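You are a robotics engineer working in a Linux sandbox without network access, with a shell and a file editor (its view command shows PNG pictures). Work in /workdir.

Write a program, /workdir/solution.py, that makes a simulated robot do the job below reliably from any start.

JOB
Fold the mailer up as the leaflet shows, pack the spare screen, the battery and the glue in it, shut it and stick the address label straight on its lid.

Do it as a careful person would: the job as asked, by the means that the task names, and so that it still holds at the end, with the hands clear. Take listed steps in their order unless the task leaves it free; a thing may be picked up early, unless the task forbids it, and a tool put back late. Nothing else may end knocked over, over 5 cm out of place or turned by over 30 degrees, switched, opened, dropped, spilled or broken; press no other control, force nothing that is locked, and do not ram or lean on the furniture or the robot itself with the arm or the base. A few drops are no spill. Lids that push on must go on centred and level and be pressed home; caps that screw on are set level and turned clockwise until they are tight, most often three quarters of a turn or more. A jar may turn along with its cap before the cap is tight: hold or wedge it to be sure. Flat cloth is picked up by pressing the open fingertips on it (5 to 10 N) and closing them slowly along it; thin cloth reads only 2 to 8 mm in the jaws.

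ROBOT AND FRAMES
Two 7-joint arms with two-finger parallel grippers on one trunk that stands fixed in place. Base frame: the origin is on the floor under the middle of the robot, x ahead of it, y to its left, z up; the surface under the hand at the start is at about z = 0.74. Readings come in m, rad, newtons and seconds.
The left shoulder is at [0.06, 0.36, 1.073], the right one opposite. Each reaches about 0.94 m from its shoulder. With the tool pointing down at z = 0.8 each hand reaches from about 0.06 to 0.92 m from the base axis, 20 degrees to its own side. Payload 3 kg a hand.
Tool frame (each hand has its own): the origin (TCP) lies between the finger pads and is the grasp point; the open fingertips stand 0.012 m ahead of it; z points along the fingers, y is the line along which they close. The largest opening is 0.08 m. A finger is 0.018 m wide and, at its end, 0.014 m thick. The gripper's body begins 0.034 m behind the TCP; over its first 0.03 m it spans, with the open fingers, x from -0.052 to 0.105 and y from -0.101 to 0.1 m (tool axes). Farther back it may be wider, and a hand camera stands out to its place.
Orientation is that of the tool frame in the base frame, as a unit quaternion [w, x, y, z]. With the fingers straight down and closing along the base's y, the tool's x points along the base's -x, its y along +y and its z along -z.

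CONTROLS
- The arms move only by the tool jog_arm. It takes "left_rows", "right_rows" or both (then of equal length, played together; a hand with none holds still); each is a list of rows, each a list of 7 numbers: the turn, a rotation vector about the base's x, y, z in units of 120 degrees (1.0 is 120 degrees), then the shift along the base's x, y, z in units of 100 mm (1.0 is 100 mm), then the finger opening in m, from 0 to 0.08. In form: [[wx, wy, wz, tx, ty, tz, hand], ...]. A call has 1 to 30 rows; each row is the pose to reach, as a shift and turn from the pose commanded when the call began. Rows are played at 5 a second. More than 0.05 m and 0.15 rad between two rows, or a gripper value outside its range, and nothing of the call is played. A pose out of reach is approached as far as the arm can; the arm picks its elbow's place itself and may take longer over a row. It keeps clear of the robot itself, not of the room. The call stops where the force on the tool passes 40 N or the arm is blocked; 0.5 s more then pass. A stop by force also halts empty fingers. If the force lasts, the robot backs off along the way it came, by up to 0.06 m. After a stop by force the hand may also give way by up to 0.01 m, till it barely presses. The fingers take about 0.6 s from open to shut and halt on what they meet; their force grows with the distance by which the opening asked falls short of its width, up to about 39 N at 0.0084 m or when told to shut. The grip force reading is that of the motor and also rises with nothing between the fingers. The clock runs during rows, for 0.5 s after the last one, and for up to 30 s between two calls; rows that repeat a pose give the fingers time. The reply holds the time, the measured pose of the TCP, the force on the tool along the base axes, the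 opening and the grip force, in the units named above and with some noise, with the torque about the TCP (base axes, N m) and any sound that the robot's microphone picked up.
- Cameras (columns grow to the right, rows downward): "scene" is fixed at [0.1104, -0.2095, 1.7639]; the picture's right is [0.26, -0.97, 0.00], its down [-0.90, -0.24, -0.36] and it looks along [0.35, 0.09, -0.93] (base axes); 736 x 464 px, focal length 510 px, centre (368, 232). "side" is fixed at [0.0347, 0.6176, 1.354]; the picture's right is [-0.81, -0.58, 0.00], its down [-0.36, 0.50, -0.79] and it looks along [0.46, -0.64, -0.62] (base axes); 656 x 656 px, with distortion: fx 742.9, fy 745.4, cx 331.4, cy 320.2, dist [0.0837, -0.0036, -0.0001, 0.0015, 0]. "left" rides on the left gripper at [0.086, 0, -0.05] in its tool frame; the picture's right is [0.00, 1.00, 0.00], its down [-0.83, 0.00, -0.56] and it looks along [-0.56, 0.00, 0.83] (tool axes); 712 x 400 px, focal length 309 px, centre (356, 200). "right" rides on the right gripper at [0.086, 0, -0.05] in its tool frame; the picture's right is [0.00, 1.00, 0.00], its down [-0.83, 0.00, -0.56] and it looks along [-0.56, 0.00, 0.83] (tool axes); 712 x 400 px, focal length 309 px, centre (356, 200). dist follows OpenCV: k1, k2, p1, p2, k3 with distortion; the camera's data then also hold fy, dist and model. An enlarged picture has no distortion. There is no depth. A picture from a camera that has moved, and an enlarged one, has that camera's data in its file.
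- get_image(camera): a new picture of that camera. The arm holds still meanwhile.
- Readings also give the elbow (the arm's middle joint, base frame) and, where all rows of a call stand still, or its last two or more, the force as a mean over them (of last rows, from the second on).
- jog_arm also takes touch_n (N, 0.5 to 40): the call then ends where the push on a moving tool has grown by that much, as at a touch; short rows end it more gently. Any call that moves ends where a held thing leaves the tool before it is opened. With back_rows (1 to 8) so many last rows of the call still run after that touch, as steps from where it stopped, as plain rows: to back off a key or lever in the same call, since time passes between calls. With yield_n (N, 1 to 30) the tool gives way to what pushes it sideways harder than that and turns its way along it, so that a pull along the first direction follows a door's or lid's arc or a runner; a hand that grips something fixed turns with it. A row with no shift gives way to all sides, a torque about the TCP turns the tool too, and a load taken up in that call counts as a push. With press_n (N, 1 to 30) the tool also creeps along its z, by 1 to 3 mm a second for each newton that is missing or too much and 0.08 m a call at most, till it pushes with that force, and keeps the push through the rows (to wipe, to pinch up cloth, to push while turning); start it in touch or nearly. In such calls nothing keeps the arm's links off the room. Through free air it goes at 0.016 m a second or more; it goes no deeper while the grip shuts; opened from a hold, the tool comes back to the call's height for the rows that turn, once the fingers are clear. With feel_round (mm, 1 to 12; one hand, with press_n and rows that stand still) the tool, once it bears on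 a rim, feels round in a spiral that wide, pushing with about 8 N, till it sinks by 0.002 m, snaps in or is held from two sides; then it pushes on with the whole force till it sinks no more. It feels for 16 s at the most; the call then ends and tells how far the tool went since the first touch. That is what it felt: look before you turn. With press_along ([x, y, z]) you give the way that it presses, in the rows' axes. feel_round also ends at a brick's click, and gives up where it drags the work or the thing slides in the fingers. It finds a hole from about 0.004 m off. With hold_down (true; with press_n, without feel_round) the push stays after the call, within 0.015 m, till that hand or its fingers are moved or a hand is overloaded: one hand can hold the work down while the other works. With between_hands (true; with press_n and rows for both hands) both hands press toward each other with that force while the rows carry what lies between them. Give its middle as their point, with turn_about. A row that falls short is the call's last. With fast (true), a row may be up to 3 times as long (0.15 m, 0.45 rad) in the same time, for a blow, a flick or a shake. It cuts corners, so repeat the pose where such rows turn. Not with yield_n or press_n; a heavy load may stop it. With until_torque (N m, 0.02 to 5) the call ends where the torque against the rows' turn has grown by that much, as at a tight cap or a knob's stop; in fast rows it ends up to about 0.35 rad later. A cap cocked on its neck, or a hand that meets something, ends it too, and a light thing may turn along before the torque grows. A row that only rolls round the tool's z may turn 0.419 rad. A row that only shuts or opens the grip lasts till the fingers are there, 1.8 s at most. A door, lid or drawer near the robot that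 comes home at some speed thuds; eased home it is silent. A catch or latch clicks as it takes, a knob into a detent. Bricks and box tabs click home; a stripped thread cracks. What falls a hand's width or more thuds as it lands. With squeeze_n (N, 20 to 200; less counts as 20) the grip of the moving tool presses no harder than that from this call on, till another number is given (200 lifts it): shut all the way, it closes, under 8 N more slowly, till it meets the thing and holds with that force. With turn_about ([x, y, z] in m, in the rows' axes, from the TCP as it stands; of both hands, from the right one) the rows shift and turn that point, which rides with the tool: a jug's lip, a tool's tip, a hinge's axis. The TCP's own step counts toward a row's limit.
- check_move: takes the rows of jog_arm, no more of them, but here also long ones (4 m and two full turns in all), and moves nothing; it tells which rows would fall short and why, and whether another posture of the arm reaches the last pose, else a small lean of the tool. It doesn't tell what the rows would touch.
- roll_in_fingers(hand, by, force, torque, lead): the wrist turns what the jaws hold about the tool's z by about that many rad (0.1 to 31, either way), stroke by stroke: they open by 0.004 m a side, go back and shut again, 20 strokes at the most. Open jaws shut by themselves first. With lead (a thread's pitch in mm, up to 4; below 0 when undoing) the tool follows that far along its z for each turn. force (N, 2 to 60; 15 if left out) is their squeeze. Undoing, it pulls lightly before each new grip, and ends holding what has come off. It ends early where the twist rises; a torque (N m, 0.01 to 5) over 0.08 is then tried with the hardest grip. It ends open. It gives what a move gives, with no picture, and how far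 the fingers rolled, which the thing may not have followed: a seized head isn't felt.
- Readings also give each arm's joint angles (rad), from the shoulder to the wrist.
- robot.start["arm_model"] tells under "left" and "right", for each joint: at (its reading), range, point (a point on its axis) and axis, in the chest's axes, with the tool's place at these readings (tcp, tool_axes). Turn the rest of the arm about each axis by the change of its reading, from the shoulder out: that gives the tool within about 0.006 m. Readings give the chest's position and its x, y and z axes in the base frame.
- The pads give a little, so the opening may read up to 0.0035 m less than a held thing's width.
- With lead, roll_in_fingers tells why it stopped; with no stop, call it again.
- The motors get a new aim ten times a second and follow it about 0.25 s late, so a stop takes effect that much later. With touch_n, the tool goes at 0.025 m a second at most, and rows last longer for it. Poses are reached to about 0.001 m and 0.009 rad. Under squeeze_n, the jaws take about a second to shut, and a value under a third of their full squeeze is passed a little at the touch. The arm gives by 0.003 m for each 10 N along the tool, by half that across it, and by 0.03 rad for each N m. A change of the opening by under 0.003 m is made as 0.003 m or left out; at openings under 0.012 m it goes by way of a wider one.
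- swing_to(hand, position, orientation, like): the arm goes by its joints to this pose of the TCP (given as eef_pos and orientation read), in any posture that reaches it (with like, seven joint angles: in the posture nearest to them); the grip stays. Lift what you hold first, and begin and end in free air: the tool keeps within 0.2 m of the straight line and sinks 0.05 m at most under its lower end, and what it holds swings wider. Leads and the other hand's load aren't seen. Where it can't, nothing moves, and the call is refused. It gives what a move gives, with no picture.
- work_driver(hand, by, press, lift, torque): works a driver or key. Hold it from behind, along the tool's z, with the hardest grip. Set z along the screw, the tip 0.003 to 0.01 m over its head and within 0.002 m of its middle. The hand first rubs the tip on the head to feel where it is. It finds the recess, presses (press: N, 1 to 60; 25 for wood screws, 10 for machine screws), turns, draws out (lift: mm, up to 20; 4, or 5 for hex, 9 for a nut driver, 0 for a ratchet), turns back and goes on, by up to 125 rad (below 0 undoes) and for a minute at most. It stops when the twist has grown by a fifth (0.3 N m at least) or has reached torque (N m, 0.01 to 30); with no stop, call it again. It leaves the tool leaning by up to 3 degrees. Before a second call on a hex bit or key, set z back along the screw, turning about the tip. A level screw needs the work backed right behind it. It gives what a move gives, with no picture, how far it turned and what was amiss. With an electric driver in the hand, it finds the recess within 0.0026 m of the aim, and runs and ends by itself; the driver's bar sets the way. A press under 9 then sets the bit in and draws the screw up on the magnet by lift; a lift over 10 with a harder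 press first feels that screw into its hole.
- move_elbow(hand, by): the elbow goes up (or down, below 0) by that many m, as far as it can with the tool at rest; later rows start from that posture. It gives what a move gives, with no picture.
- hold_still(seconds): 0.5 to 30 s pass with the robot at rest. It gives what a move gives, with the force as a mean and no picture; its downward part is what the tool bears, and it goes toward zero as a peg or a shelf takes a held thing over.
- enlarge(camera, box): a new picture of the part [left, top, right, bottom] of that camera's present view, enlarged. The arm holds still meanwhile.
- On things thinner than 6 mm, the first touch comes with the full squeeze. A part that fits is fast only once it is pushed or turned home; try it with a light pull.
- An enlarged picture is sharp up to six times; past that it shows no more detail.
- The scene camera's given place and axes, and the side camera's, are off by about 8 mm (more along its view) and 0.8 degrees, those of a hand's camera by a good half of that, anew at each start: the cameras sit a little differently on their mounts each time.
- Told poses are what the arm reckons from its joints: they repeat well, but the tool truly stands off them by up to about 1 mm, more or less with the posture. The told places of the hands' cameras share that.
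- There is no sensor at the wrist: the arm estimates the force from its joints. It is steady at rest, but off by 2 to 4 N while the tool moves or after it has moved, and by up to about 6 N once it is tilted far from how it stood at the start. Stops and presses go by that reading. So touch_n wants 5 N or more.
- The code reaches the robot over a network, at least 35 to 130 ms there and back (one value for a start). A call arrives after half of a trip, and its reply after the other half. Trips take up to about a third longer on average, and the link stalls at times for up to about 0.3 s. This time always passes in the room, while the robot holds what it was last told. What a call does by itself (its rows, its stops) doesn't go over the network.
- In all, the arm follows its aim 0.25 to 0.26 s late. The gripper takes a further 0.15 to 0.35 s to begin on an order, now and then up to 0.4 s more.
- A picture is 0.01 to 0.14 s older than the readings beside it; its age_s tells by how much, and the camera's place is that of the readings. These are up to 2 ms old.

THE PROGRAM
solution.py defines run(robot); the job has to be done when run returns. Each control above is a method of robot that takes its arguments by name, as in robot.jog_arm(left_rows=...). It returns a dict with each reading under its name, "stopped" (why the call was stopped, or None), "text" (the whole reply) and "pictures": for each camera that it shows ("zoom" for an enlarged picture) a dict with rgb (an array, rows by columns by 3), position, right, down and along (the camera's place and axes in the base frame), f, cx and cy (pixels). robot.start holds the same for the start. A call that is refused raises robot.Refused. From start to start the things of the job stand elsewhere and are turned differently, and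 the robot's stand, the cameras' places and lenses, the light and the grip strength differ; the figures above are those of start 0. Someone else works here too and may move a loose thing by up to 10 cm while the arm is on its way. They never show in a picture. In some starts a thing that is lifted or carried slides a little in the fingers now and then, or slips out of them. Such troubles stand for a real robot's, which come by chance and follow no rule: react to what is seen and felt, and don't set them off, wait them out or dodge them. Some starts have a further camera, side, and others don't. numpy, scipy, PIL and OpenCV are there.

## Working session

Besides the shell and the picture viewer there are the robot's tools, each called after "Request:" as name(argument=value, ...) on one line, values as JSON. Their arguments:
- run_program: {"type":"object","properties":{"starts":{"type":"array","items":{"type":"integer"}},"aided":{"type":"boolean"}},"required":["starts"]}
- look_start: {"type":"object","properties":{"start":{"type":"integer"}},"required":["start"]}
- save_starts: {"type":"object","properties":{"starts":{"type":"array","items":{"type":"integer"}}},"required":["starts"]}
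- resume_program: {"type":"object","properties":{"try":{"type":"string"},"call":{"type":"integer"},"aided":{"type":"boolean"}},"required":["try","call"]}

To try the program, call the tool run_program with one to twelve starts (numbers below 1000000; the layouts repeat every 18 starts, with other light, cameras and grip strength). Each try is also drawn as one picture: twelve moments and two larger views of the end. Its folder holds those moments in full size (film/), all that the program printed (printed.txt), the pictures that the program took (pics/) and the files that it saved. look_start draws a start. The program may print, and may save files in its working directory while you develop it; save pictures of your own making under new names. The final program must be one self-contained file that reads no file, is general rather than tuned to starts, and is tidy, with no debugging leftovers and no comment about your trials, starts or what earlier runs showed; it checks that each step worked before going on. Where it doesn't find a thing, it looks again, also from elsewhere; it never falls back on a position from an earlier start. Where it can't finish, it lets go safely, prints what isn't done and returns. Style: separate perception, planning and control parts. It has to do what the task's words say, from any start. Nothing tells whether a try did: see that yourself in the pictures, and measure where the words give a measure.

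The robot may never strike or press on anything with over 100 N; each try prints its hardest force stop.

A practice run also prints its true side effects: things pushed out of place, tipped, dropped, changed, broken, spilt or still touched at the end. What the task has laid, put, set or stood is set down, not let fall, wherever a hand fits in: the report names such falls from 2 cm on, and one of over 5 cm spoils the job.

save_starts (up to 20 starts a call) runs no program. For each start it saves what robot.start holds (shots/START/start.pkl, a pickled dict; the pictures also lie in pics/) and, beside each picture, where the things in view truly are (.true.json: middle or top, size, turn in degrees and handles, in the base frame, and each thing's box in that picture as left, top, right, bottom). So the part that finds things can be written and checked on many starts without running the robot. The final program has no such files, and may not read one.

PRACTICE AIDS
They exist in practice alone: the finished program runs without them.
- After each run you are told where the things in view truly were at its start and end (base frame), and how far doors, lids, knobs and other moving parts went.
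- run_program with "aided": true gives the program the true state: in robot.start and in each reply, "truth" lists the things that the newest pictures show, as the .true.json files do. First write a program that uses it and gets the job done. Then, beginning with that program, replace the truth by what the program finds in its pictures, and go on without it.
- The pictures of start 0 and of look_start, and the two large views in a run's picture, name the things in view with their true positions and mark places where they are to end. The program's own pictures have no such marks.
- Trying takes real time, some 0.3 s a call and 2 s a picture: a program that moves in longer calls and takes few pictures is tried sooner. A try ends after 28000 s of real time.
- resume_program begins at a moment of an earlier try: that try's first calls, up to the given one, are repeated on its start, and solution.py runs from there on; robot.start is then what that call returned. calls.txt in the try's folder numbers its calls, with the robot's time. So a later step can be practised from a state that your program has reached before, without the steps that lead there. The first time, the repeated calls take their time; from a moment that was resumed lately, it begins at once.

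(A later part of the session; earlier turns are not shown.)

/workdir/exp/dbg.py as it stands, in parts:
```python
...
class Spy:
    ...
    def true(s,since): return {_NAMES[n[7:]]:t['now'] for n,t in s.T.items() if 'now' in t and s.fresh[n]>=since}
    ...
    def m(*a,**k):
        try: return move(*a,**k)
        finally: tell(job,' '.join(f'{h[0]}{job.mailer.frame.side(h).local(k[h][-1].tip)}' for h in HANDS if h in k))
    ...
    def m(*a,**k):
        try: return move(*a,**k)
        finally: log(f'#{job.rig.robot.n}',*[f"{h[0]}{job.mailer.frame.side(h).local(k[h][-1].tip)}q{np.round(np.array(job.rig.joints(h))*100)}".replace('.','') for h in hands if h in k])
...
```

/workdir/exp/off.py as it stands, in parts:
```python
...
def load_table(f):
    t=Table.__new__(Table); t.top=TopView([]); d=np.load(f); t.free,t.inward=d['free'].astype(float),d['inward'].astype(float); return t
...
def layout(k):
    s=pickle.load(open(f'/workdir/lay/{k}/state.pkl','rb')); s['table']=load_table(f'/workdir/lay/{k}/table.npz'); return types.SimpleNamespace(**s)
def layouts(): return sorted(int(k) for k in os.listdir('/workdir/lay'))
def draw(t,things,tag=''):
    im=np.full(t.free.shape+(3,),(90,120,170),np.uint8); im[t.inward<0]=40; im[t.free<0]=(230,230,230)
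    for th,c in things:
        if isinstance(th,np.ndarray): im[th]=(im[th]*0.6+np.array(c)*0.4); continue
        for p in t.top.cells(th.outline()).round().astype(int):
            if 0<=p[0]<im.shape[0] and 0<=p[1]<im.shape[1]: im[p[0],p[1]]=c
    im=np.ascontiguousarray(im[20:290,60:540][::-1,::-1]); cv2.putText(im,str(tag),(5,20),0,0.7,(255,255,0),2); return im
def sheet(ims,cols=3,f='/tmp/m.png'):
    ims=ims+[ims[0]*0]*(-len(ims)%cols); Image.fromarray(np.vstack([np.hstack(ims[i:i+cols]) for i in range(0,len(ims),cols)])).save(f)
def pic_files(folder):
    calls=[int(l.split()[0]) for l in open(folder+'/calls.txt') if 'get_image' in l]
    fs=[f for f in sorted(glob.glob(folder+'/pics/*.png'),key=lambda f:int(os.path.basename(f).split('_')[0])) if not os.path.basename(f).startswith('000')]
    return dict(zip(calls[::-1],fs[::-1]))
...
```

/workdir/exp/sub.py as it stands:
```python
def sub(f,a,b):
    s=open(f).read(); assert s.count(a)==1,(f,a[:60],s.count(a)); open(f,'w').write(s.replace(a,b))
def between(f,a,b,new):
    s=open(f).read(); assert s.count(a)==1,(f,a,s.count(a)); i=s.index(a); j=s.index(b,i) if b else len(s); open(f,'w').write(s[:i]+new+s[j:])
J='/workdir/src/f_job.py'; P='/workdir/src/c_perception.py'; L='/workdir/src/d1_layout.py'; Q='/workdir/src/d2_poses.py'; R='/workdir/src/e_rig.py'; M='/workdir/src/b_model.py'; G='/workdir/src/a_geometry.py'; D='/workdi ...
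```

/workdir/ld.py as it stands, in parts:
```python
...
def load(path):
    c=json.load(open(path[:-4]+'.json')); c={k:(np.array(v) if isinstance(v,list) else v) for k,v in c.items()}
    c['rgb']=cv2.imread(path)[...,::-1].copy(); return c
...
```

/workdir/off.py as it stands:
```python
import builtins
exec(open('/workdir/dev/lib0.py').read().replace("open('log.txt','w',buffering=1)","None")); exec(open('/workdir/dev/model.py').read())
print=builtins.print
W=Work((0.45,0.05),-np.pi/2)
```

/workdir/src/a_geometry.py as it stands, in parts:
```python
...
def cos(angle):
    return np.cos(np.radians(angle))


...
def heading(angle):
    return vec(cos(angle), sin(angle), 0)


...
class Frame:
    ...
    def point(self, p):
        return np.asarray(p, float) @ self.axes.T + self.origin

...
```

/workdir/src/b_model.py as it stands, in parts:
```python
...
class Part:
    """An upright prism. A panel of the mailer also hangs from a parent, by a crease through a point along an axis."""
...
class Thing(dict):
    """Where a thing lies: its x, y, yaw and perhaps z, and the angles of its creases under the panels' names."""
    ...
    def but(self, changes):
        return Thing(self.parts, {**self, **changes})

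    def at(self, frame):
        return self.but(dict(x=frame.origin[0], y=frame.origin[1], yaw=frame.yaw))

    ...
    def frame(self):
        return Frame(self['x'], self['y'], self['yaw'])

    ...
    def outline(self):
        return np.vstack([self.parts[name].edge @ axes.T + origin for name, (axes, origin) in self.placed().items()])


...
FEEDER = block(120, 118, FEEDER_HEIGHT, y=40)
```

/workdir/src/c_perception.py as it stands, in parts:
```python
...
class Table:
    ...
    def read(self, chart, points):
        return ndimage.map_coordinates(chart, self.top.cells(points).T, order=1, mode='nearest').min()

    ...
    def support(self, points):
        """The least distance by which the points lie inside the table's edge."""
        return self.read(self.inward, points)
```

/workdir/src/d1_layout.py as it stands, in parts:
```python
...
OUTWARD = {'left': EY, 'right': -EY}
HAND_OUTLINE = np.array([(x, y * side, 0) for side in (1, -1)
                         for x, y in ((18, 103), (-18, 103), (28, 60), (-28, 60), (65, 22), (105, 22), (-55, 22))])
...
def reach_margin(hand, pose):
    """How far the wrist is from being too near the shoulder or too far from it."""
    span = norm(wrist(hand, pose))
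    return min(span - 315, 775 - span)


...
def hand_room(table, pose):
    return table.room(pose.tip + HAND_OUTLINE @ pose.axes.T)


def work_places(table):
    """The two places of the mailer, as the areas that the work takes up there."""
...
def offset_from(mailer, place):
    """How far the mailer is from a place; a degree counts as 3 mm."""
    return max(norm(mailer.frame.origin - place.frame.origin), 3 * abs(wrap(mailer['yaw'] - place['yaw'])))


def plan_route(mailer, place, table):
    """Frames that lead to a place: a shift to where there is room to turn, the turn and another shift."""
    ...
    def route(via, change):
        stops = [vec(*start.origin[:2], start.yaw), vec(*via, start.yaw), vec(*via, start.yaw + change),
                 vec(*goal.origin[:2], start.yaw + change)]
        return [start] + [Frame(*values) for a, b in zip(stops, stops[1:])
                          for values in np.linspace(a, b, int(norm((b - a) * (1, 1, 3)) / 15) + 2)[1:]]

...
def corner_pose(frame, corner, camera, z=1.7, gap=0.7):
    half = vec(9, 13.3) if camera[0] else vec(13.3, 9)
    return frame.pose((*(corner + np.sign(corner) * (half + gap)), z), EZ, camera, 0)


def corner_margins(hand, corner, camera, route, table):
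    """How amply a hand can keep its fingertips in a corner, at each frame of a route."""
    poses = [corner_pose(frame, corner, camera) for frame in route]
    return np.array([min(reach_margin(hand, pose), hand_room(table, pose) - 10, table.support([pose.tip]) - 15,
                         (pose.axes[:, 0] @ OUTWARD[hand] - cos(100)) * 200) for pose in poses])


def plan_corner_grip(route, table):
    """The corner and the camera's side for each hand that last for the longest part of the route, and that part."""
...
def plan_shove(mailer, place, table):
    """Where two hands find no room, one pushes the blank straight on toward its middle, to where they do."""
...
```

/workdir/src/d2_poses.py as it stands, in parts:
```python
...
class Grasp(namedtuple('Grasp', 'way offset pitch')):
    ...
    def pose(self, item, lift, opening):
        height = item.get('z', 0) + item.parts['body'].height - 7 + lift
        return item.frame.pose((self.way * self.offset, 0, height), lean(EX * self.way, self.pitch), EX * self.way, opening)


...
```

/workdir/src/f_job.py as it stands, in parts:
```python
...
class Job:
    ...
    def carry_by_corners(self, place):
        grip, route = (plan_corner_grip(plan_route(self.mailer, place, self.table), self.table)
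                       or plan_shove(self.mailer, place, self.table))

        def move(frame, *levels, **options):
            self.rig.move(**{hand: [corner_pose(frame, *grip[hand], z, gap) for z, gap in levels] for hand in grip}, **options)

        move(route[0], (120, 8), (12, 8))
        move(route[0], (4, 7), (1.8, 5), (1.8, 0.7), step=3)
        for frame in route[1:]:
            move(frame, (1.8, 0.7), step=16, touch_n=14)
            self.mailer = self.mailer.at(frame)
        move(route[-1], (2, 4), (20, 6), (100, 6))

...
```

```bash
cd /workdir; cat lds.py; time python3 exp/plans.py
```

```text
import sys,os,pickle,glob,types
cwd=os.getcwd(); os.chdir('/tmp/w')
src=''.join(open(f).read() for f in sorted(glob.glob('/workdir/src/*.py')))+open('/workdir/exp/dbg.py').read()
exec(compile(src,'all','exec'),globals()); os.chdir(cwd)
0 (490, -30) room 37 sup 30 (470, 20) [] ['35/35 room17 reach-3 sup78']
1 (580, -30) room 37 sup 24 (470, 20) [] ['20/31 room96 reach70 sup15', '13/13 room22 reach55 sup43']
2 (640, -30) room 25 sup 27 (500, 50) [] ['13/32 room14 reach62 sup25', '5/21 room75 reach54 sup72', '17/18 room32 reach9 sup105']
3 (590, -30) room 48 sup 31 (470, 20) [] ['22/35 room51 reach44 sup100', '15/15 room106 reach130 sup76']
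4 (540, -30) room 35 sup 32 (470, 20) [] ['6/6 room139 reach118 sup87']
5 (540, -30) room 52 sup 26 (470, 20) [] ['SHOVE5/5 room39 reach217 sup241', '26/26 room1 reach117 sup75']
6 (590, 0) room 10 sup 29 (470, 20) [] ['15/37 room28 reach143 sup35', '19/24 room16 reach83 sup68', '8/8 room62 reach123 sup47']
7 (540, -30) room 29 sup 32 (470, 20) [] ['29/29 room12 reach55 sup80']
8 (450, 10) room 21 sup 29 (420, 0) [] ['11/19 room17 reach101 sup193', '10/10 room83 reach53 sup73']
9 (540, 130) room 23 sup 26 (470, 20) [] ['22/38 room68 reach129 sup71', '18/18 room94 reach10 sup34']
10 (490, 20) room 19 sup 24 (470, 130) [] ['13/40 room10 reach80 sup68', '10/29 room10 reach78 sup56', '21/21 room9 reach13 sup72']
11 (590, -30) room 24 sup 28 (470, 20) [] ['22/34 room93 reach96 sup48', '13/14 room14 reach47 sup80', '4/4 room94 reach130 sup76']
12 (530, -80) room 6 sup 16 (460, 20) [] ['21/30 room28 reach35 sup30', '10/11 room19 reach98 sup59', '4/4 room71 reach83 sup58']
13 (540, -10) room 24 sup 26 (470, 90) [] ['19/19 room51 reach26 sup25']
14 (590, 10) room 23 sup 25 (460, 40) [] ['31/31 room27 reach25 sup17']
15 (630, 60) room 11 sup 17 (500, 60) [] ['5/21 room48 reach61 sup58', '18/18 room46 reach103 sup33']
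16 (590, 20) room 3 sup 28 (470, 20) [] ['7/33 room23 reach125 sup22', '26/28 room12 reach56 sup20', '5/5 room83 reach141 sup57']
17 (590, -30) room 33 sup 28 (470, 20) [] ['19/33 room40 reach54 sup104', '16/16 room70 reach126 sup59']
real	0m42.950s
user	0m42.461s
sys	0m0.186s
```

```bash
cd /workdir; ls runs | tail -14; ls runs/213_start87/*.pkl | head -50 | tr '\n' ' '; sed -n 1,30p runs/213_start87/log.txt | cut -c1-260
```

```text
210_start75
211_start75
212_start75
213_start82
213_start83
213_start84
213_start85
213_start86
213_start87
213_start88
213_start89
213_start90
213_start91
214_start87
runs/213_start87/state118.pkl runs/213_start87/state134.pkl runs/213_start87/state150.pkl runs/213_start87/state170.pkl runs/213_start87/state189.pkl runs/213_start87/state205.pkl runs/213_start87/state225.pkl runs/213_start87/state241.pkl runs/213_start87/state261.pkl runs/213_start87/state277.pkl runs/213_start87/state291.pkl runs/213_start87/state307.pkl runs/213_start87/state327.pkl runs/213_start87/state386.pkl runs/213_start87/state407.pkl runs/213_start87/state424.pkl runs/213_start87/state444.pkl runs/213_start87/state477.pkl runs/213_start87/state510.pkl runs/213_start87/state541.pkl runs/213_start87/state564.pkl runs/213_start87/state61.pkl runs/213_start87/state612.pkl runs/213_start87/state631.pkl runs/213_start87/state7.pkl runs/213_start87/state74.pkl runs/213_start87/state87.pkl runs/213_start87/truth118.pkl runs/213_start87/truth134.pkl runs/213_start87/truth150.pkl runs/213_start87/truth170.pkl runs/213_start87/truth189.pkl runs/213_start87/truth205.pkl runs/213_start87/truth225.pkl runs/213_start87/truth241.pkl runs/213_start87/truth261.pkl runs/213_start87/truth277.pkl runs/213_start87/truth291.pkl runs/213_start87/truth307.pkl runs/213_start87/truth327.pkl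 runs/213_start87/truth386.pkl runs/213_start87/truth407.pkl runs/213_start87/truth424.pkl runs/213_start87/truth444.pkl runs/213_start87/truth477.pkl runs/213_start87/truth510.pkl runs/213_start87/truth541.pkl runs/213_start87/truth564.pkl runs/213_start87/truth61.pkl runs/213_start87/truth612.pkl survey [ 1. -3. -1.] [ 3. -2. -0.] [ 3. -3.  0.] [ 3. -3. -1.] [-2. -4. -1.] places (630, 20, 8) (500, 60, 26)
#7 set_aside glue
#17 set_down glue
#28 set_aside battery
#38 set_down battery
#61 look 612,5,70 s0.97 err 1,-3,-1  |F2
#61 carry_by_corners
  #62 STOP stopped in row 15 (right hand): the force on the tool passed its limit at 40 N (the readings are from after the stop); the command
#62 withdraw
#74 look 612,5,70 s0.97 err 1,-3,-1  |F3
#74 carry_by_corners
  #75 STOP stopped in row 15 (right hand): the force on the tool passed its limit at 40 N (the readings are from after the stop); the command
#75 withdraw
#87 look 612,5,70 s0.97 err 1,-3,-1  |F2
#87 carry_by_corners
#118 look 628,21,2 s0.97 err 1,-3,-0  |F3
#118 crease_front
#134 look 626,14,1 s0.97 err 0,-3,-1 F=18(17) |F21
#134 crease_tuck
#150 look 626,13,1 s0.97 err 0,-2,-0 F=18(17) T=16(15) |F20
#150 fold_back
#154 press_wall_down left back
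#170 look 627,10,0 s0.95 err 1,-2,0 B=92(90) LID=-2(2) Lbe=-20(-18) Rbe=-19(-18) |F21
#170 fold_front
#173 press_wall_down right front
#189 look 627,12,1 s0.94 err 1,-3,-0 F=92(89) Lfe=-16(-13) Rfe=-15(-13) |F19
#189 carry_by_tuck
#205 look 504,58,-90 s0.96 err 1,-3,-0  |F3
#205 fold_back_ear left
#225 look 504,58,-90 s0.96 err 1,-3,-0 F=91(84) B=78 Lfe=-36(-31) Lbe=96(90) |F18
```

```bash
cd /workdir; cat > /tmp/t87.py <<'E'
exec(open('/workdir/exp/off.py').read())
F='/workdir/runs/213_start87'
st=pickle.load(open(F+'/state61.pkl','rb')); t=load_table(F+'/table.npz'); m=st['mailer']; c=st['crosswise']
r=plan_route(m,c,t); print(len(r),[ (tuple(f.origin[:2].round()),round(f.yaw)) for f in r])
g,rr=plan_corner_grip(r,t); print(g,len(rr))
for h in g: print(h,[round(hand_room(t,corner_pose(f,*g[h]))) for f in rr], corner_pose(rr[0],*g[h]).tip)
hands=[(Thing({'a':Part(HAND_OUTLINE[:,:2][[0,2,4,5,12,11,9,7,8,10,13,6,3,1]],0)},dict(x=p.tip[0],y=p.tip[1],yaw=np.degrees(np.arctan2(p.axes[1,0],p.axes[0,0])))),(255,0,255)) for p in [corner_pose(rr[0],*g[h]) for h in g]]
im=draw(t,[(m,(255,200,100)),(c,(255,0,0)),(Thing(FEEDER,st['label']),(0,0,0))]+hands)
Image.fromarray(cv2.resize(im,None,fx=2,fy=2,interpolation=cv2.INTER_NEAREST)).save('/tmp/m.png')
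print(st['label'])
E
python3 /tmp/t87.py; grep -n "^ *6[0-9] \|^ *7[0-9] " runs/213_start87/calls.txt | cut -c1-200 | head -20; ls runs/213_start87/film; cat runs/214_start87/log.txt | cut -c1-250 | head -30
```

```text
19 [((np.float64(612.0), np.float64(5.0)), 70), ((np.float64(612.0), np.float64(5.0)), 70), ((np.float64(612.0), np.float64(5.0)), 66), ((np.float64(612.0), np.float64(5.0)), 61), ((np.float64(612.0), np.float64(5.0)), 56), ((np.float64(612.0), np.float64(5.0)), 51), ((np.float64(612.0), np.float64(5.0)), 47), ((np.float64(612.0), np.float64(5.0)), 42), ((np.float64(612.0), np.float64(5.0)), 37), ((np.float64(612.0), np.float64(5.0)), 33), ((np.float64(612.0), np.float64(5.0)), 28), ((np.float64(612.0), np.float64(5.0)), 23), ((np.float64(612.0), np.float64(5.0)), 19), ((np.float64(612.0), np.float64(5.0)), 14), ((np.float64(612.0), np.float64(5.0)), 9), ((np.float64(612.0), np.float64(5.0)), 5), ((np.float64(612.0), np.float64(5.0)), 0), ((np.float64(621.0), np.float64(13.0)), 0), ((np.float64(630.0), np.float64(20.0)), 0)]
{'left': ((73, 208.5), array([1., 0., 0.])), 'right': ((-130, -50.5), array([-0., -1., -0.]))} 19
left [337, 337, 326, 315, 303, 291, 279, 266, 250, 227, 205, 183, 160, 138, 116, 96, 77, 69, 62] [431. 159.   2.]
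right [6, 6, 12, 32, 47, 43, 34, 28, 31, 44, 59, 67, 78, 92, 107, 124, 140, 139, 139] [ 620. -151.    2.]
{'x': np.float64(586.1535941891198), 'y': np.float64(-318.5929636814124), 'yaw': np.float64(-112.6376210670379), 'z': 75}
60:60 106.5 s get_image
61:61 109.5 s jog_arm
62:62 113.5 s jog_arm
63:63 117.0 s jog_arm
64:64 120.4 s jog_arm
65:65 122.6 s jog_arm
66:66 123.7 s swing_to
67:67 126.0 s swing_to
68:68 128.8 s jog_arm
69:69 129.0 s get_image
70:70 129.2 s get_image
71:71 131.6 s jog_arm
72:72 131.8 s get_image
73:73 131.9 s get_image
74:74 134.8 s jog_arm
75:75 138.9 s jog_arm
76:76 142.4 s jog_arm
77:77 146.0 s jog_arm
78:78 148.5 s jog_arm
79:79 149.8 s swing_to
00_0s.png
01_42s.png
02_90s.png
03_132s.png
04_205s.png
05_290s.png
06_477s.png
07_678s.png
08_836s.png
09_980s.png
10_1209s.png
11_1403s.png
{'left': ((73, 208.5), array([1., 0., 0.])), 'right': ((-130, -50.5), array([-0., -1., -0.]))} 19
left [431. 159.   2.] [3. 9. 0.] 337.4574751291547 121.67440323125294
right [ 620. -151.    2.] [ 9. -3.  0.] 5.740691312056468 166.66018835977764
#62 carry_by_corners
#63 l[-90. 230.  12.] r[-151.  -68.   12.] box[2. 2. 1.]y1t0  
#63 l[-90 230  12]q[  42   36    4  264  -10   15 -135] r[-151  -68   12]q[  28   66    6  199   -8   50 -240]
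#64 l[-83. 222.   2.] r[-144.  -60.    2.] box[ 2. -0.  2.]y-0t0  
#64 l[-83 222   2]q[  44   41    4  260  -10   14 -134] r[-144  -60    2]q[  31   68    4  199   -5   47 -241]
#65 l[-83. 222.   2.] r[-144.  -60.    2.] box[ 2. -0.  2.]y-0t0  
#65 l[-83 222   2]q[  44   41    4  260  -10   14 -134] r[-144  -60    2]q[  31   68    4  199   -5   47 -241]
#66 l[-101.  215.    2.] r[-148.  -48.    2.] box[-1. -0.  2.]y-4t0  
#66 l[-101  215    2]q[  37   42    5  258  -14   15 -144] r[-148  -48    2]q[  33   66    3  204   -3   45 -234]
#67 l[-101.  215.    2.] r[-148.  -48.    2.] box[-0. -0.  2.]y-5t0  
#67 l[-101  215    2]q[  31   43    6  256  -18   16 -153] r[-148  -48    2]q[  36   64    2  208   -1   42 -226]
#68 l[-101.  215.    2.] r[-148.  -48.    2.] box[-1. -1.  1.]y-5t0  
#68 l[-101  215    2]q[  27   44    7  252  -17   18 -166] r[-148  -48    2]q[  38   62    0  213    0   40 -217]
#69 l[-101.  215.    2.] r[-148.  -48.    2.] box[-1. -1.  2.]y-5t0  
#69 l[-101  215    2]q[  22   46    8  249  -20   21 -175] r[-148  -48    2]q[  41   60   -1  216    2   38 -210]
#70 l[-101.  215.    2.] r[-148.  -48.    2.] box[-0. -0.  2.]y-4t0  
#70 l[-101  215    2]q[  16   48   11  245  -22   23 -185] r[-148  -48    2]q[  44   58   -2  220    4   36 -201]
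#71 l[-101.  215.    2.] r[-148.  -48.    2.] box[-1. -1.  2.]y-5t0  
#71 l[-101  215    2]q[  12   50   12  240  -25   26 -194] r[-148  -48    2]q[  48   57   -3  223    7   34 -193]
#72 l[-101.  215.    2.] r[-148.  -48.    2.] box[-1. -1.  2.]y-4t0  
#72 l[-101  215    2]q[   6   52   15  234  -26   30 -203] r[-148  -48    2]q[  51   56   -4  226    9   33 -184]
#73 l[-101.  215.    2.] r[-148.  -48.    2.] box[-0. -0.  2.]y-4t0  
#73 l[-101  215    2]q[   3   55   17  229  -29   33 -212] r[-148  -48    2]q[  55   55   -6  228   11   31 -175]
#74 l[-101.  215.    2.] r[-148.  -48.    2.] box[-1.  0.  2.]y-5t0  
#74 l[-101  215    2]q[   0   58   19  222  -31   36 -220] r[-148  -48    2]q[  58   54   -7  230   13   30 -167]
#75 l[-101.  215.    2.] r[-148.  -48.    2.] box[-1. -1.  2.]y-4t0  
#75 l[-101  215    2]q[  -3   62   21  215  -32   41 -229] r[-148  -48    2]q[  62   54   -8  231   15   30 -158]
```

View /tmp/m.png

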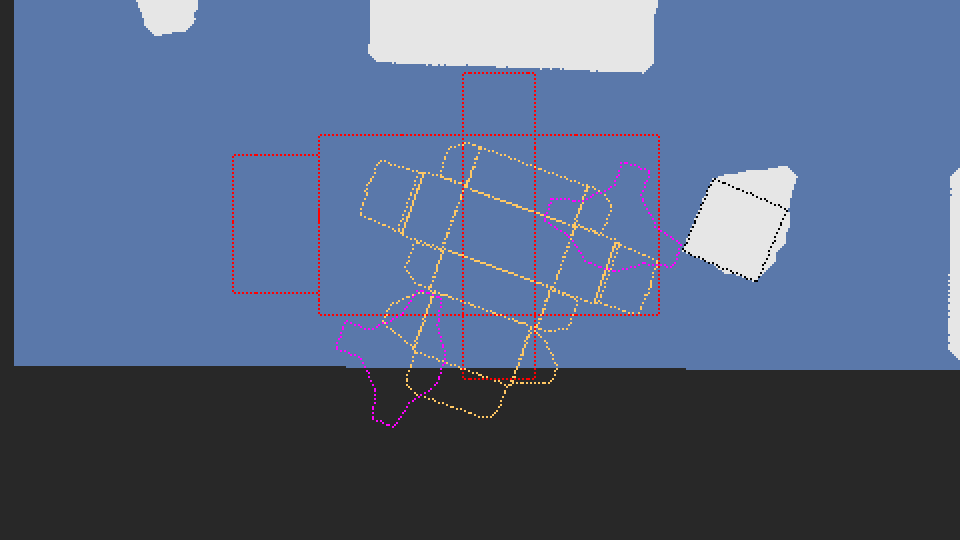

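```bash
cd /workdir; python3 - <<'E'
exec(open('/workdir/exp/sub.py').read())
sub(L,"hand_room(table, pose) - 10, table.support([pose.tip]) - 15,","4 * (hand_room(table, pose) - 13), table.support([pose.tip]) - 15,")
E
time python3 exp/plans.py; python3 /tmp/t87.py
```

```text
0 (490, -30) room 37 sup 30 (470, 20) [] ['35/35 room17 reach-3 sup78']
1 (580, -30) room 37 sup 24 (470, 20) [] ['20/31 room96 reach70 sup15', '13/13 room22 reach55 sup43']
2 (640, -30) room 25 sup 27 (500, 50) [] ['13/32 room14 reach62 sup25', '5/21 room75 reach54 sup72', '17/18 room32 reach9 sup105']
3 (590, -30) room 48 sup 31 (470, 20) [] ['22/35 room51 reach44 sup100', '15/15 room106 reach130 sup76']
4 (540, -30) room 35 sup 32 (470, 20) [] ['6/6 room139 reach118 sup87']
5 (540, -30) room 52 sup 26 (470, 20) [] ['SHOVE7/7 room39 reach205 sup241', '27/27 room21 reach86 sup51']
6 (590, 0) room 10 sup 29 (470, 20) [] ['15/37 room28 reach143 sup35', '19/24 room16 reach83 sup68', '8/8 room29 reach34 sup102']
7 (540, -30) room 29 sup 32 (470, 20) [] ['13/29 room16 reach55 sup126', '17/17 room14 reach92 sup110']
8 (450, 10) room 21 sup 29 (420, 0) [] ['11/19 room17 reach101 sup193', '10/10 room83 reach53 sup73']
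9 (540, 130) room 23 sup 26 (470, 20) [] ['22/38 room68 reach129 sup71', '18/18 room94 reach10 sup34']
10 (490, 20) room 19 sup 24 (470, 130) [] ['13/40 room13 reach77 sup62', '9/29 room18 reach78 sup56', '5/22 room90 reach49 sup32', '18/19 room22 reach15 sup76', '4/4 room92 reach120 sup67']
11 (590, -30) room 24 sup 28 (470, 20) [] ['22/34 room93 reach96 sup48', '13/14 room14 reach47 sup80', '4/4 room94 reach130 sup76']
12 (530, -80) room 6 sup 16 (460, 20) [] ['21/30 room28 reach35 sup30', '10/11 room19 reach98 sup59', '4/4 room22 reach83 sup58']
13 (540, -10) room 24 sup 26 (470, 90) [] ['19/19 room51 reach26 sup25']
14 (590, 10) room 23 sup 25 (460, 40) [] ['31/31 room27 reach25 sup17']
15 (630, 60) room 11 sup 17 (500, 60) [] ['5/21 room48 reach61 sup58', '18/18 room46 reach103 sup33']
16 (590, 20) room 3 sup 28 (470, 20) [] ['7/33 room23 reach125 sup22', '25/28 room25 reach70 sup20', '6/6 room35 reach26 sup100']
17 (590, -30) room 33 sup 28 (470, 20) [] ['19/33 room40 reach54 sup104', '16/16 room70 reach126 sup59']
19 [((np.float64(612.0), np.float64(5.0)), 70), ((np.float64(612.0), np.float64(5.0)), 70), ((np.float64(612.0), np.float64(5.0)), 66), ((np.float64(612.0), np.float64(5.0)), 61), ((np.float64(612.0), np.float64(5.0)), 56), ((np.float64(612.0), np.float64(5.0)), 51), ((np.float64(612.0), np.float64(5.0)), 47), ((np.float64(612.0), np.float64(5.0)), 42), ((np.float64(612.0), np.float64(5.0)), 37), ((np.float64(612.0), np.float64(5.0)), 33), ((np.float64(612.0), np.float64(5.0)), 28), ((np.float64(612.0), np.float64(5.0)), 23), ((np.float64(612.0), np.float64(5.0)), 19), ((np.float64(612.0), np.float64(5.0)), 14), ((np.float64(612.0), np.float64(5.0)), 9), ((np.float64(612.0), np.float64(5.0)), 5), ((np.float64(612.0), np.float64(5.0)), 0), ((np.float64(621.0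), np.float64(13.0)), 0), ((np.float64(630.0), np.float64(20.0)), 0)]
{'left': ((130, -50.5), array([1., 0., 0.])), 'right': ((-130, 50.5), array([-1., -0., -0.]))} 5
left [48, 48, 41, 36, 32] [720. 115.   2.]
right [100, 100, 102, 107, 115] [ 504. -104.    2.]
{'x': np.float64(586.1535941891198), 'y': np.float64(-318.5929636814124), 'yaw': np.float64(-112.6376210670379), 'z': 75}
real	0m42.268s
user	0m42.056s
sys	0m0.092s
```

```bash
cd /workdir; python3 - <<'E'
exec(open('/workdir/exp/sub.py').read())
sub(L,"4 * (hand_room(table, pose) - 13), table.support([pose.tip]) - 15,","hand_room(table, pose) - 20, table.support([pose.tip]) - 15,")
E
time python3 exp/plans.py; python3 /tmp/t87.py | tail -4
```

```text
0 (490, -30) room 37 sup 30 (470, 20) [] ['35/35 room17 reach-3 sup78']
1 (580, -30) room 37 sup 24 (470, 20) [] ['20/31 room96 reach70 sup15', '13/13 room22 reach55 sup43']
2 (640, -30) room 25 sup 27 (500, 50) [] ['11/32 room23 reach62 sup25', '7/23 room68 reach54 sup72', '17/18 room32 reach9 sup105']
3 (590, -30) room 48 sup 31 (470, 20) [] ['22/35 room51 reach44 sup100', '15/15 room106 reach130 sup76']
4 (540, -30) room 35 sup 32 (470, 20) [] ['6/6 room139 reach118 sup87']
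5 (540, -30) room 52 sup 26 (470, 20) [] ['SHOVE7/7 room39 reach205 sup241', '27/27 room21 reach83 sup45']
6 (590, 0) room 10 sup 29 (470, 20) [] ['15/37 room28 reach143 sup35', '11/24 room28 reach174 sup40', '9/14 room23 reach93 sup143', '7/7 room50 reach119 sup46']
7 (540, -30) room 29 sup 32 (470, 20) [] ['13/29 room20 reach55 sup121', '17/17 room14 reach92 sup110']
8 (450, 10) room 21 sup 29 (420, 0) [] ['10/19 room26 reach117 sup213', 'SHOVE5/5 room112 reach98 sup183', '5/8 room13 reach63 sup174', '5/5 room80 reach96 sup76']
9 (540, 130) room 23 sup 26 (470, 20) [] ['22/38 room68 reach129 sup71', '18/18 room94 reach10 sup34']
10 (490, 20) room 19 sup 24 (470, 130) [] ['12/40 room24 reach77 sup62', '9/30 room21 reach78 sup47', '5/23 room73 reach49 sup41', '19/20 room16 reach13 sup72', '4/4 room92 reach120 sup67']
11 (590, -30) room 24 sup 28 (470, 20) [] ['22/34 room93 reach96 sup48', '12/14 room23 reach49 sup80', '5/5 room94 reach130 sup69']
12 (530, -80) room 6 sup 16 (460, 20) [] ['21/30 room28 reach35 sup30', '9/11 room32 reach98 sup59', '5/5 room54 reach119 sup102']
13 (540, -10) room 24 sup 26 (470, 90) [] ['19/19 room51 reach26 sup25']
14 (590, 10) room 23 sup 25 (460, 40) [] ['31/31 room27 reach25 sup17']
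15 (630, 60) room 11 sup 17 (500, 60) [] ['5/21 room48 reach61 sup58', '18/18 room46 reach103 sup33']
16 (590, 20) room 3 sup 28 (470, 20) [] ['7/33 room30 reach125 sup26', '25/28 room23 reach65 sup20', '6/6 room35 reach26 sup100']
17 (590, -30) room 33 sup 28 (470, 20) [] ['19/33 room40 reach54 sup104', '16/16 room70 reach126 sup59']
{'left': ((130, -50.5), array([1., 0., 0.])), 'right': ((-130, 50.5), array([-1., -0., -0.]))} 5
left [48, 48, 41, 36, 32] [720. 115.   2.]
right [100, 100, 102, 107, 115] [ 504. -104.    2.]
{'x': np.float64(586.1535941891198), 'y': np.float64(-318.5929636814124), 'yaw': np.float64(-112.6376210670379), 'z': 75}
real	0m43.399s
user	0m43.310s
sys	0m0.070s
```

```bash
cd /workdir; python3 - <<'E'
exec(open('/workdir/exp/sub.py').read())
between(L,'def corner_margins(','def plan_corner_grip(','''def corner_margins(hand, corner, camera, route, table):
    """How amply a hand can keep its fingertips in a corner, at each frame of a route. Lack of room counts tenfold."""
    def margin(pose):
        room = hand_room(table, pose) - 11
        return min(reach_margin(hand, pose), room, 10 * room, table.support([pose.tip]) - 15,
                   (pose.axes[:, 0] @ OUTWARD[hand] - cos(100)) * 200)

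    return np.array([margin(corner_pose(frame, corner, camera)) for frame in route])


''')
E
time python3 exp/plans.py; python3 /tmp/t87.py | tail -4
cat > /tmp/pert.py <<'E'
exec(open('/workdir/exp/off.py').read())
from multiprocessing import Pool
def f(k):
    L=layout(k); t=L.table; c,sq=work_places(t); rng=np.random.default_rng(k); res=[]
    n=0
    while len(res)<8 and n<200:
        n+=1
        a=rng.uniform(0,360); d=rng.uniform(30,100)*heading(a); base=L.mailer if len(res)<5 else L.mailer.but(c)
        m=base.but(dict(x=base['x']+d[0],y=base['y']+d[1],yaw=base['yaw']+rng.uniform(-15,15)))
        if t.room(m.outline())<3 or t.support([m.frame.point((0,30,0))])<70: continue
        out=''
        for i in range(11):
            if offset_from(m,c)<12: break
            r=plan_route(m,c,t)
            try: g,rr=plan_corner_grip(r,t) or plan_shove(m,c,t)
            except Trouble: out+='X'; break
            out+='s' if len(g)==1 else 'c'; m=m.at(rr[-1])
        res.append(out)
    return k,res
with Pool(os.cpu_count()) as p:
    for r in p.imap(f,layouts()): print(r)
E
nproc; time python3 /tmp/pert.py
```

```text
0 (490, -30) room 37 sup 30 (470, 20) [] ['35/35 room17 reach-3 sup78']
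1 (580, -30) room 37 sup 24 (470, 20) [] ['20/31 room96 reach70 sup15', '13/13 room22 reach55 sup43']
2 (640, -30) room 25 sup 27 (500, 50) [] ['13/32 room14 reach62 sup25', '5/21 room75 reach54 sup72', '17/18 room32 reach9 sup105']
3 (590, -30) room 48 sup 31 (470, 20) [] ['22/35 room51 reach44 sup100', '15/15 room106 reach130 sup76']
4 (540, -30) room 35 sup 32 (470, 20) [] ['6/6 room139 reach118 sup87']
5 (540, -30) room 52 sup 26 (470, 20) [] ['SHOVE7/7 room39 reach205 sup241', '27/27 room21 reach83 sup45']
6 (590, 0) room 10 sup 29 (470, 20) [] ['15/37 room28 reach143 sup35', '19/24 room16 reach83 sup68', '8/8 room62 reach123 sup47']
7 (540, -30) room 29 sup 32 (470, 20) [] ['29/29 room12 reach55 sup80']
8 (450, 10) room 21 sup 29 (420, 0) [] ['11/19 room17 reach101 sup193', '10/10 room83 reach53 sup73']
9 (540, 130) room 23 sup 26 (470, 20) [] ['22/38 room68 reach129 sup71', '18/18 room94 reach10 sup34']
10 (490, 20) room 19 sup 24 (470, 130) [] ['13/40 room13 reach77 sup62', '9/29 room18 reach78 sup56', '5/22 room90 reach49 sup32', '18/19 room20 reach15 sup76', '4/4 room92 reach120 sup67']
11 (590, -30) room 24 sup 28 (470, 20) [] ['22/34 room93 reach96 sup48', '13/14 room14 reach47 sup80', '4/4 room94 reach130 sup76']
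12 (530, -80) room 6 sup 16 (460, 20) [] ['21/30 room28 reach35 sup30', '10/11 room19 reach98 sup59', '4/4 room71 reach83 sup58']
13 (540, -10) room 24 sup 26 (470, 90) [] ['19/19 room51 reach26 sup25']
14 (590, 10) room 23 sup 25 (460, 40) [] ['31/31 room27 reach25 sup17']
15 (630, 60) room 11 sup 17 (500, 60) [] ['5/21 room87 reach64 sup58', '18/18 room46 reach103 sup33']
16 (590, 20) room 3 sup 28 (470, 20) [] ['7/33 room23 reach125 sup22', '26/28 room12 reach56 sup20', '5/5 room83 reach141 sup57']
17 (590, -30) room 33 sup 28 (470, 20) [] ['19/33 room40 reach54 sup104', '16/16 room70 reach126 sup59']
{'left': ((130, -50.5), array([0., 1., 0.])), 'right': ((-130, 50.5), array([-1., -0., -0.]))} 5
left [94, 94, 85, 73, 59] [718. 120.   2.]
right [100, 100, 102, 107, 115] [ 504. -104.    2.]
{'x': np.float64(586.1535941891198), 'y': np.float64(-318.5929636814124), 'yaw': np.float64(-112.6376210670379), 'z': 75}
2
(0, ['X', 'c', 'c', 'cc', 'c', 'c', 'c', 'c'])
(1, ['cc', 'cc', 'cc', 'cc', 'ccc', 'c', 'c', 'c'])
(2, ['cscc', 'scc', 'cccc', 'ccscc', 'ccscc', 'cc', 'c', 'c'])
(3, ['cc', 'cc', 'cc', 'cc', 'cc', 'c', 'c', 'c'])
(4, ['c', 'c', 'c', 'c', 'c', 'c', 'c', 'c'])
(5, ['sc', 'c', 'cc', 'c', 'cc', 'c', 'c', 'c'])
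(6, ['cccc', 'ccsc', 'cccc', 'ccc', 'cccc', 'c', 'c', 'c'])
(7, ['csc', 'c', 'csc', 'c', 'c', 'c', 'c', 'c'])
(8, ['cc', 'cc', 'cc', 'cc', 'scc', 'c', 'c', 'c'])
(9, ['cc', 'ccc', 'ccc', 'cc', 'cc', 'cc', 'c', 'c'])
(10, ['ccccc', 'ccc', 'sccsccc', 'scccc', 'ccsccc', 'c', 'c', 'c'])
(11, ['ccc', 'ccc', 'ccc', 'ccc', 'ccc', 'c', 'c', 'c'])
(12, ['ccc', 'cccc', 'cscc', 'cscc', 'ccc', 'c', 'c', 'c'])
(13, ['csc', 'cc', 'cc', 'c', 'c', 'c', 'c', 'c'])
(14, ['c', 'cc', 'csc', 'cc', 'cc', 'c', 'c', 'c'])
(15, ['ccc', 'c', 'cc', 'cc', 'cc', 'cc', 'c', 'c'])
(16, ['ccc', 'ccc', 'cc', 'ccc', 'scc', 'c', 'c', 'c'])
(17, ['cc', 'cc', 'cc', 'cc', 'cc', 'c', 'c', 'c'])
real	0m42.743s
user	0m42.392s
sys	0m0.084s

real	0m32.140s
user	1m0.437s
sys	0m0.174s
```

```bash
cd /workdir; python3 - <<'E'
exec(open('/workdir/exp/sub.py').read())
sub(J,"        move(route[0], (120, 8), (12, 8))\n","        move(route[0], (120, 8))\n        move(route[0], (12, 8), touch_n=12)\n")
E
sed -n 1,40p runs/213_start88/log.txt | cut -c1-200; grep -n "glue" runs/213_start88/log.txt | cut -c1-200; ls runs/213_start88/*.pkl | grep state | sort -V | head -4; ls runs/213_start88; python3 -c "
import json
d=json.load(open('shots/16/pics/000_scene.true.json')) if 0 else None
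"; ls shots | head -50 | tr '\n' ' '
```

```text
survey [ 0.  1. -0.] [-0.  1.  0.] [-2.  1.  1.] [-1.  2.  0.] [ 0.  0. -1.] places (590, 30, 3) (470, 20, 20)
#7 set_aside battery
#17 set_down battery
#30 set_aside spare screen
#40 set_down spare screen
#53 set_aside glue
located #70 glue moved 67 err [1. 1. 0.]
located #76 glue moved 4 err [0. 7. 1.]
  #78 STOP stopped in row 3 (left hand): the force on the tool changed by as much as was asked; the commanded pose now lies on the row's line
  #95 STOP stopped in row 3 (left hand): the force on the tool changed by as much as was asked; the commanded pose now lies on the row's line
located #110 glue moved 4 err [0. 8. 1.]
  #112 STOP stopped in row 4 (left hand): the force on the tool changed by as much as was asked; the commanded pose now lies on the row's line
#119 withdraw
#128 set_aside glue
located #134 glue moved 4 err [0. 8. 1.]
  #136 STOP stopped in row 5 (left hand): the force on the tool changed by as much as was asked; the commanded pose now lies on the row's line
located #149 glue moved 4 err [-0.  8.  1.]
  #151 STOP stopped in row 5 (left hand): the force on the tool changed by as much as was asked; the commanded pose now lies on the row's line
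located #164 glue moved 4 err [0. 8. 1.]
  #166 STOP stopped in row 5 (left hand): the force on the tool changed by as much as was asked; the commanded pose now lies on the row's line
located #179 glue moved 4 err [0. 7. 1.]
  #181 STOP stopped in row 5 (left hand): the force on the tool changed by as much as was asked; the commanded pose now lies on the row's line
#190 withdraw
#201 set_aside glue
located #207 glue moved 4 err [-0.  8.  1.]
  #209 STOP stopped in row 5 (left hand): the force on the tool changed by as much as was asked; the commanded pose now lies on the row's line
located #224 glue moved 4 err [0. 8. 1.]
  #226 STOP stopped in row 5 (left hand): the force on the tool changed by as much as was asked; the commanded pose now lies on the row's line
#228 set_down glue
#249 look 447,-77,-98 s0.97 err -0,1,-0  |F5
#249 carry_by_corners
#270 look 473,-28,-79 s0.97 err -0,1,-0  |F3
#270 carry_by_corners
#306 look 547,15,-2 s0.96 err 1,0,0  |F4
#306 carry_by_corners
#325 look 586,31,-0 s0.96 err 0,1,1  |F5
#325 crease_front
#341 look 586,28,-0 s0.97 err 0,1,1 F=18(17) |F18
#341 crease_tuck
#357 look 586,29,-0 s0.97 err 0,0,-0 F=18(17) T=18(15) |F20
6:#53 set_aside glue
7:located #70 glue moved 67 err [1. 1. 0.]
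8:located #76 glue moved 4 err [0. 7. 1.]
11:located #110 glue moved 4 err [0. 8. 1.]
14:#128 set_aside glue
15:located #134 glue moved 4 err [0. 8. 1.]
17:located #149 glue moved 4 err [-0.  8.  1.]
19:located #164 glue moved 4 err [0. 8. 1.]
21:located #179 glue moved 4 err [0. 7. 1.]
24:#201 set_aside glue
25:located #207 glue moved 4 err [-0.  8.  1.]
27:located #224 glue moved 4 err [0. 8. 1.]
29:#228 set_down glue
83:#709 pack glue
runs/213_start88/state7.pkl
runs/213_start88/state249.pkl
runs/213_start88/state270.pkl
runs/213_start88/state306.pkl
calls.txt
film
film.png
log.txt
pics
printed.txt
solution.py
state249.pkl
state270.pkl
state306.pkl
state325.pkl
state341.pkl
state357.pkl
state377.pkl
state396.pkl
state412.pkl
state432.pkl
state448.pkl
state468.pkl
state484.pkl
state498.pkl
state514.pkl
state534.pkl
state592.pkl
state612.pkl
state630.pkl
state647.pkl
state678.pkl
state7.pkl
state709.pkl
state740.pkl
state763.pkl
state806.pkl
state825.pkl
table.npz
truth249.pkl
truth270.pkl
truth306.pkl
truth325.pkl
truth341.pkl
truth357.pkl
truth377.pkl
truth396.pkl
truth412.pkl
truth432.pkl
truth448.pkl
truth468.pkl
truth484.pkl
truth498.pkl
truth514.pkl
truth534.pkl
truth592.pkl
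truth612.pkl
truth630.pkl
truth647.pkl
truth678.pkl
truth709.pkl
truth740.pkl
truth763.pkl
truth806.pkl
truth825.pkl
0 1 10 1000 1001 1002 1003 1004 1005 1006 1007 1008 1009 1010 1011 1012 1013 1014 1015 1016 1017 1018 1019 11 12 13 14 15 16 17 2 3 4 5 6 7 8 9 
```

```bash
cd /workdir; cat > /tmp/t88.py <<'E'
exec(open('/workdir/exp/off.py').read())
F='/workdir/runs/213_start88'
pf=pic_files(F); print({n:os.path.basename(f) for n,f in pf.items() if 50<n<100})
ims=[np.array(Image.open(pf[n]).convert('RGB')) for n in sorted(pf) if 55<n<80][:6]
sheet(ims,2)
E
python3 /tmp/t88.py; sed -n 53,80p runs/213_start88/calls.txt; cat shots/16/pics/000_scene.true.json | head -c 2500
```

```text
{93: '116_left.png', 91: '114_left.png', 87: '109_left.png', 85: '107_left.png', 83: '104_left.png', 76: '095_left.png', 74: '093_left.png', 70: '088_left.png', 68: '086_left.png', 59: '074_left.png', 57: '072_left.png', 53: '066_left.png', 51: '064_left.png'}
53 82.8 s get_image
54 85.1 s jog_arm
55 87.5 s swing_to
56 90.5 s jog_arm
57 90.6 s get_image
58 92.4 s jog_arm
59 92.5 s get_image
60 94.7 s jog_arm
61 96.2 s jog_arm
62 97.6 s jog_arm
63 99.0 s jog_arm
64 101.8 s jog_arm
65 104.5 s swing_to
66 105.3 s swing_to
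67 108.7 s jog_arm
68 108.7 s get_image
69 112.1 s jog_arm
70 112.1 s get_image
71 113.9 s jog_arm
72 116.3 s swing_to
73 119.7 s jog_arm
74 119.8 s get_image
75 121.7 s jog_arm
76 121.8 s get_image
77 123.9 s jog_arm
78 125.0 s jog_arm
79 127.9 s jog_arm
80 130.9 s swing_to
{"time_s": 0.0, "things": [{"name": "mailer", "centre": [0.447, -0.078, 0.741], "size": [0.176, 0.098, 0.003], "yaw": -98.0, "tilt": 0, "foot_top_z": [0.74, 0.743], "box": [302, 256, 404, 368]}, {"name": "spare screen", "centre": [0.584, 0.296, 0.748], "size": [0.132, 0.058, 0.016], "yaw": 4.0, "tilt": 0, "foot_top_z": [0.74, 0.756], "box": [242, 114, 290, 158]}, {"name": "mailer inside", "top": [0.451, -0.078, 0.743], "size": [0.132, 0.071], "yaw": -98.0}, {"name": "battery", "centre": [0.446, 0.33, 0.748], "size": [0.085, 0.048, 0.016], "yaw": 143.0, "tilt": 0, "foot_top_z": [0.74, 0.756], "box": [187, 142, 234, 171]}, {"name": "glue", "centre": [0.721, 0.075, 0.749], "size": [0.115, 0.024, 0.018], "yaw": 79.0, "tilt": 0, "foot_top_z": [0.74, 0.758], "box": [384, 132, 426, 186]}, {"name": "address label", "centre": [0.511, -0.395, 0.815], "size": [0.06, 0.085, 0.0], "yaw": -121.0, "tilt": 0, "foot_top_z": [0.814, 0.816]}, {"name": "label feeder", "centre": [0.545, -0.416, 0.777], "size": [0.12, 0.118, 0.075], "yaw": -121.0, "tilt": 0, "foot_top_z": [0.74, 0.815], "box": [526, 371, 593, 454]}, {"name": "mailer right lid wing", "centre": [0.592, -0.201, 0.741], "handles": [[0.597, -0.226, 0.741]], "moves": "turns", "axis": [-0.99, 0.15, 0.0], "pivot": [0.594, -0.177, 0.741], "now": 0.0, "shut_open": [90.0, 0.0], "box": [472, 308, 480, 318]}, {"name": "mailer right back ear", "centre": [0.511, -0.195, 0.741], "handles": [[0.505, -0.209, 0.741]], "moves": "turns", "axis": [-0.99, 0.15, 0.0], "pivot": [0.516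, -0.174, 0.741], "now": 0.0, "shut_open": [90.0, 0.0]}, {"name": "mailer left inner wall", "centre": [0.475, 0.112, 0.741], "handles": [[0.479, 0.136, 0.741]], "moves": "turns", "axis": [0.99, -0.15, 0.0], "pivot": [0.471, 0.081, 0.741], "now": -0.0, "shut_open": [90.0, 0.0], "box": [266, 201, 325, 252]}, {"name": "mailer lid", "centre": [0.607, -0.101, 0.741], "moves": "turns", "axis": [-0.15, -0.99, 0.0], "pivot": [0.56, -0.094, 0.741], "now": -0.0, "shut_open": [90.0, 0.0], "box": [381, 216, 444, 300]}, {"name": "mailer tuck flap", "centre": [0.682, -0.112, 0.741], "handles": [[0.703, -0.115, 0.741]], "moves": "turns", "axis": [-0.15, -0.99, 0.0], "pivot": [0.654, -0.108, 0.741], "now": -0.0, "shut_open": [90.0, 0.0], "box": [424, 206, 462, 245]}, {"name": "mailer right inner wall", "centre": [0.419, -0.267, 0.741], "handles": [[0.416, -0.292, 0.741]], "moves": "turns", "axis": [-0.99, 0.15, 0.0], "pivot": [0.424, -0.236, 0.741], "now": -0.0, "shut_ope
```

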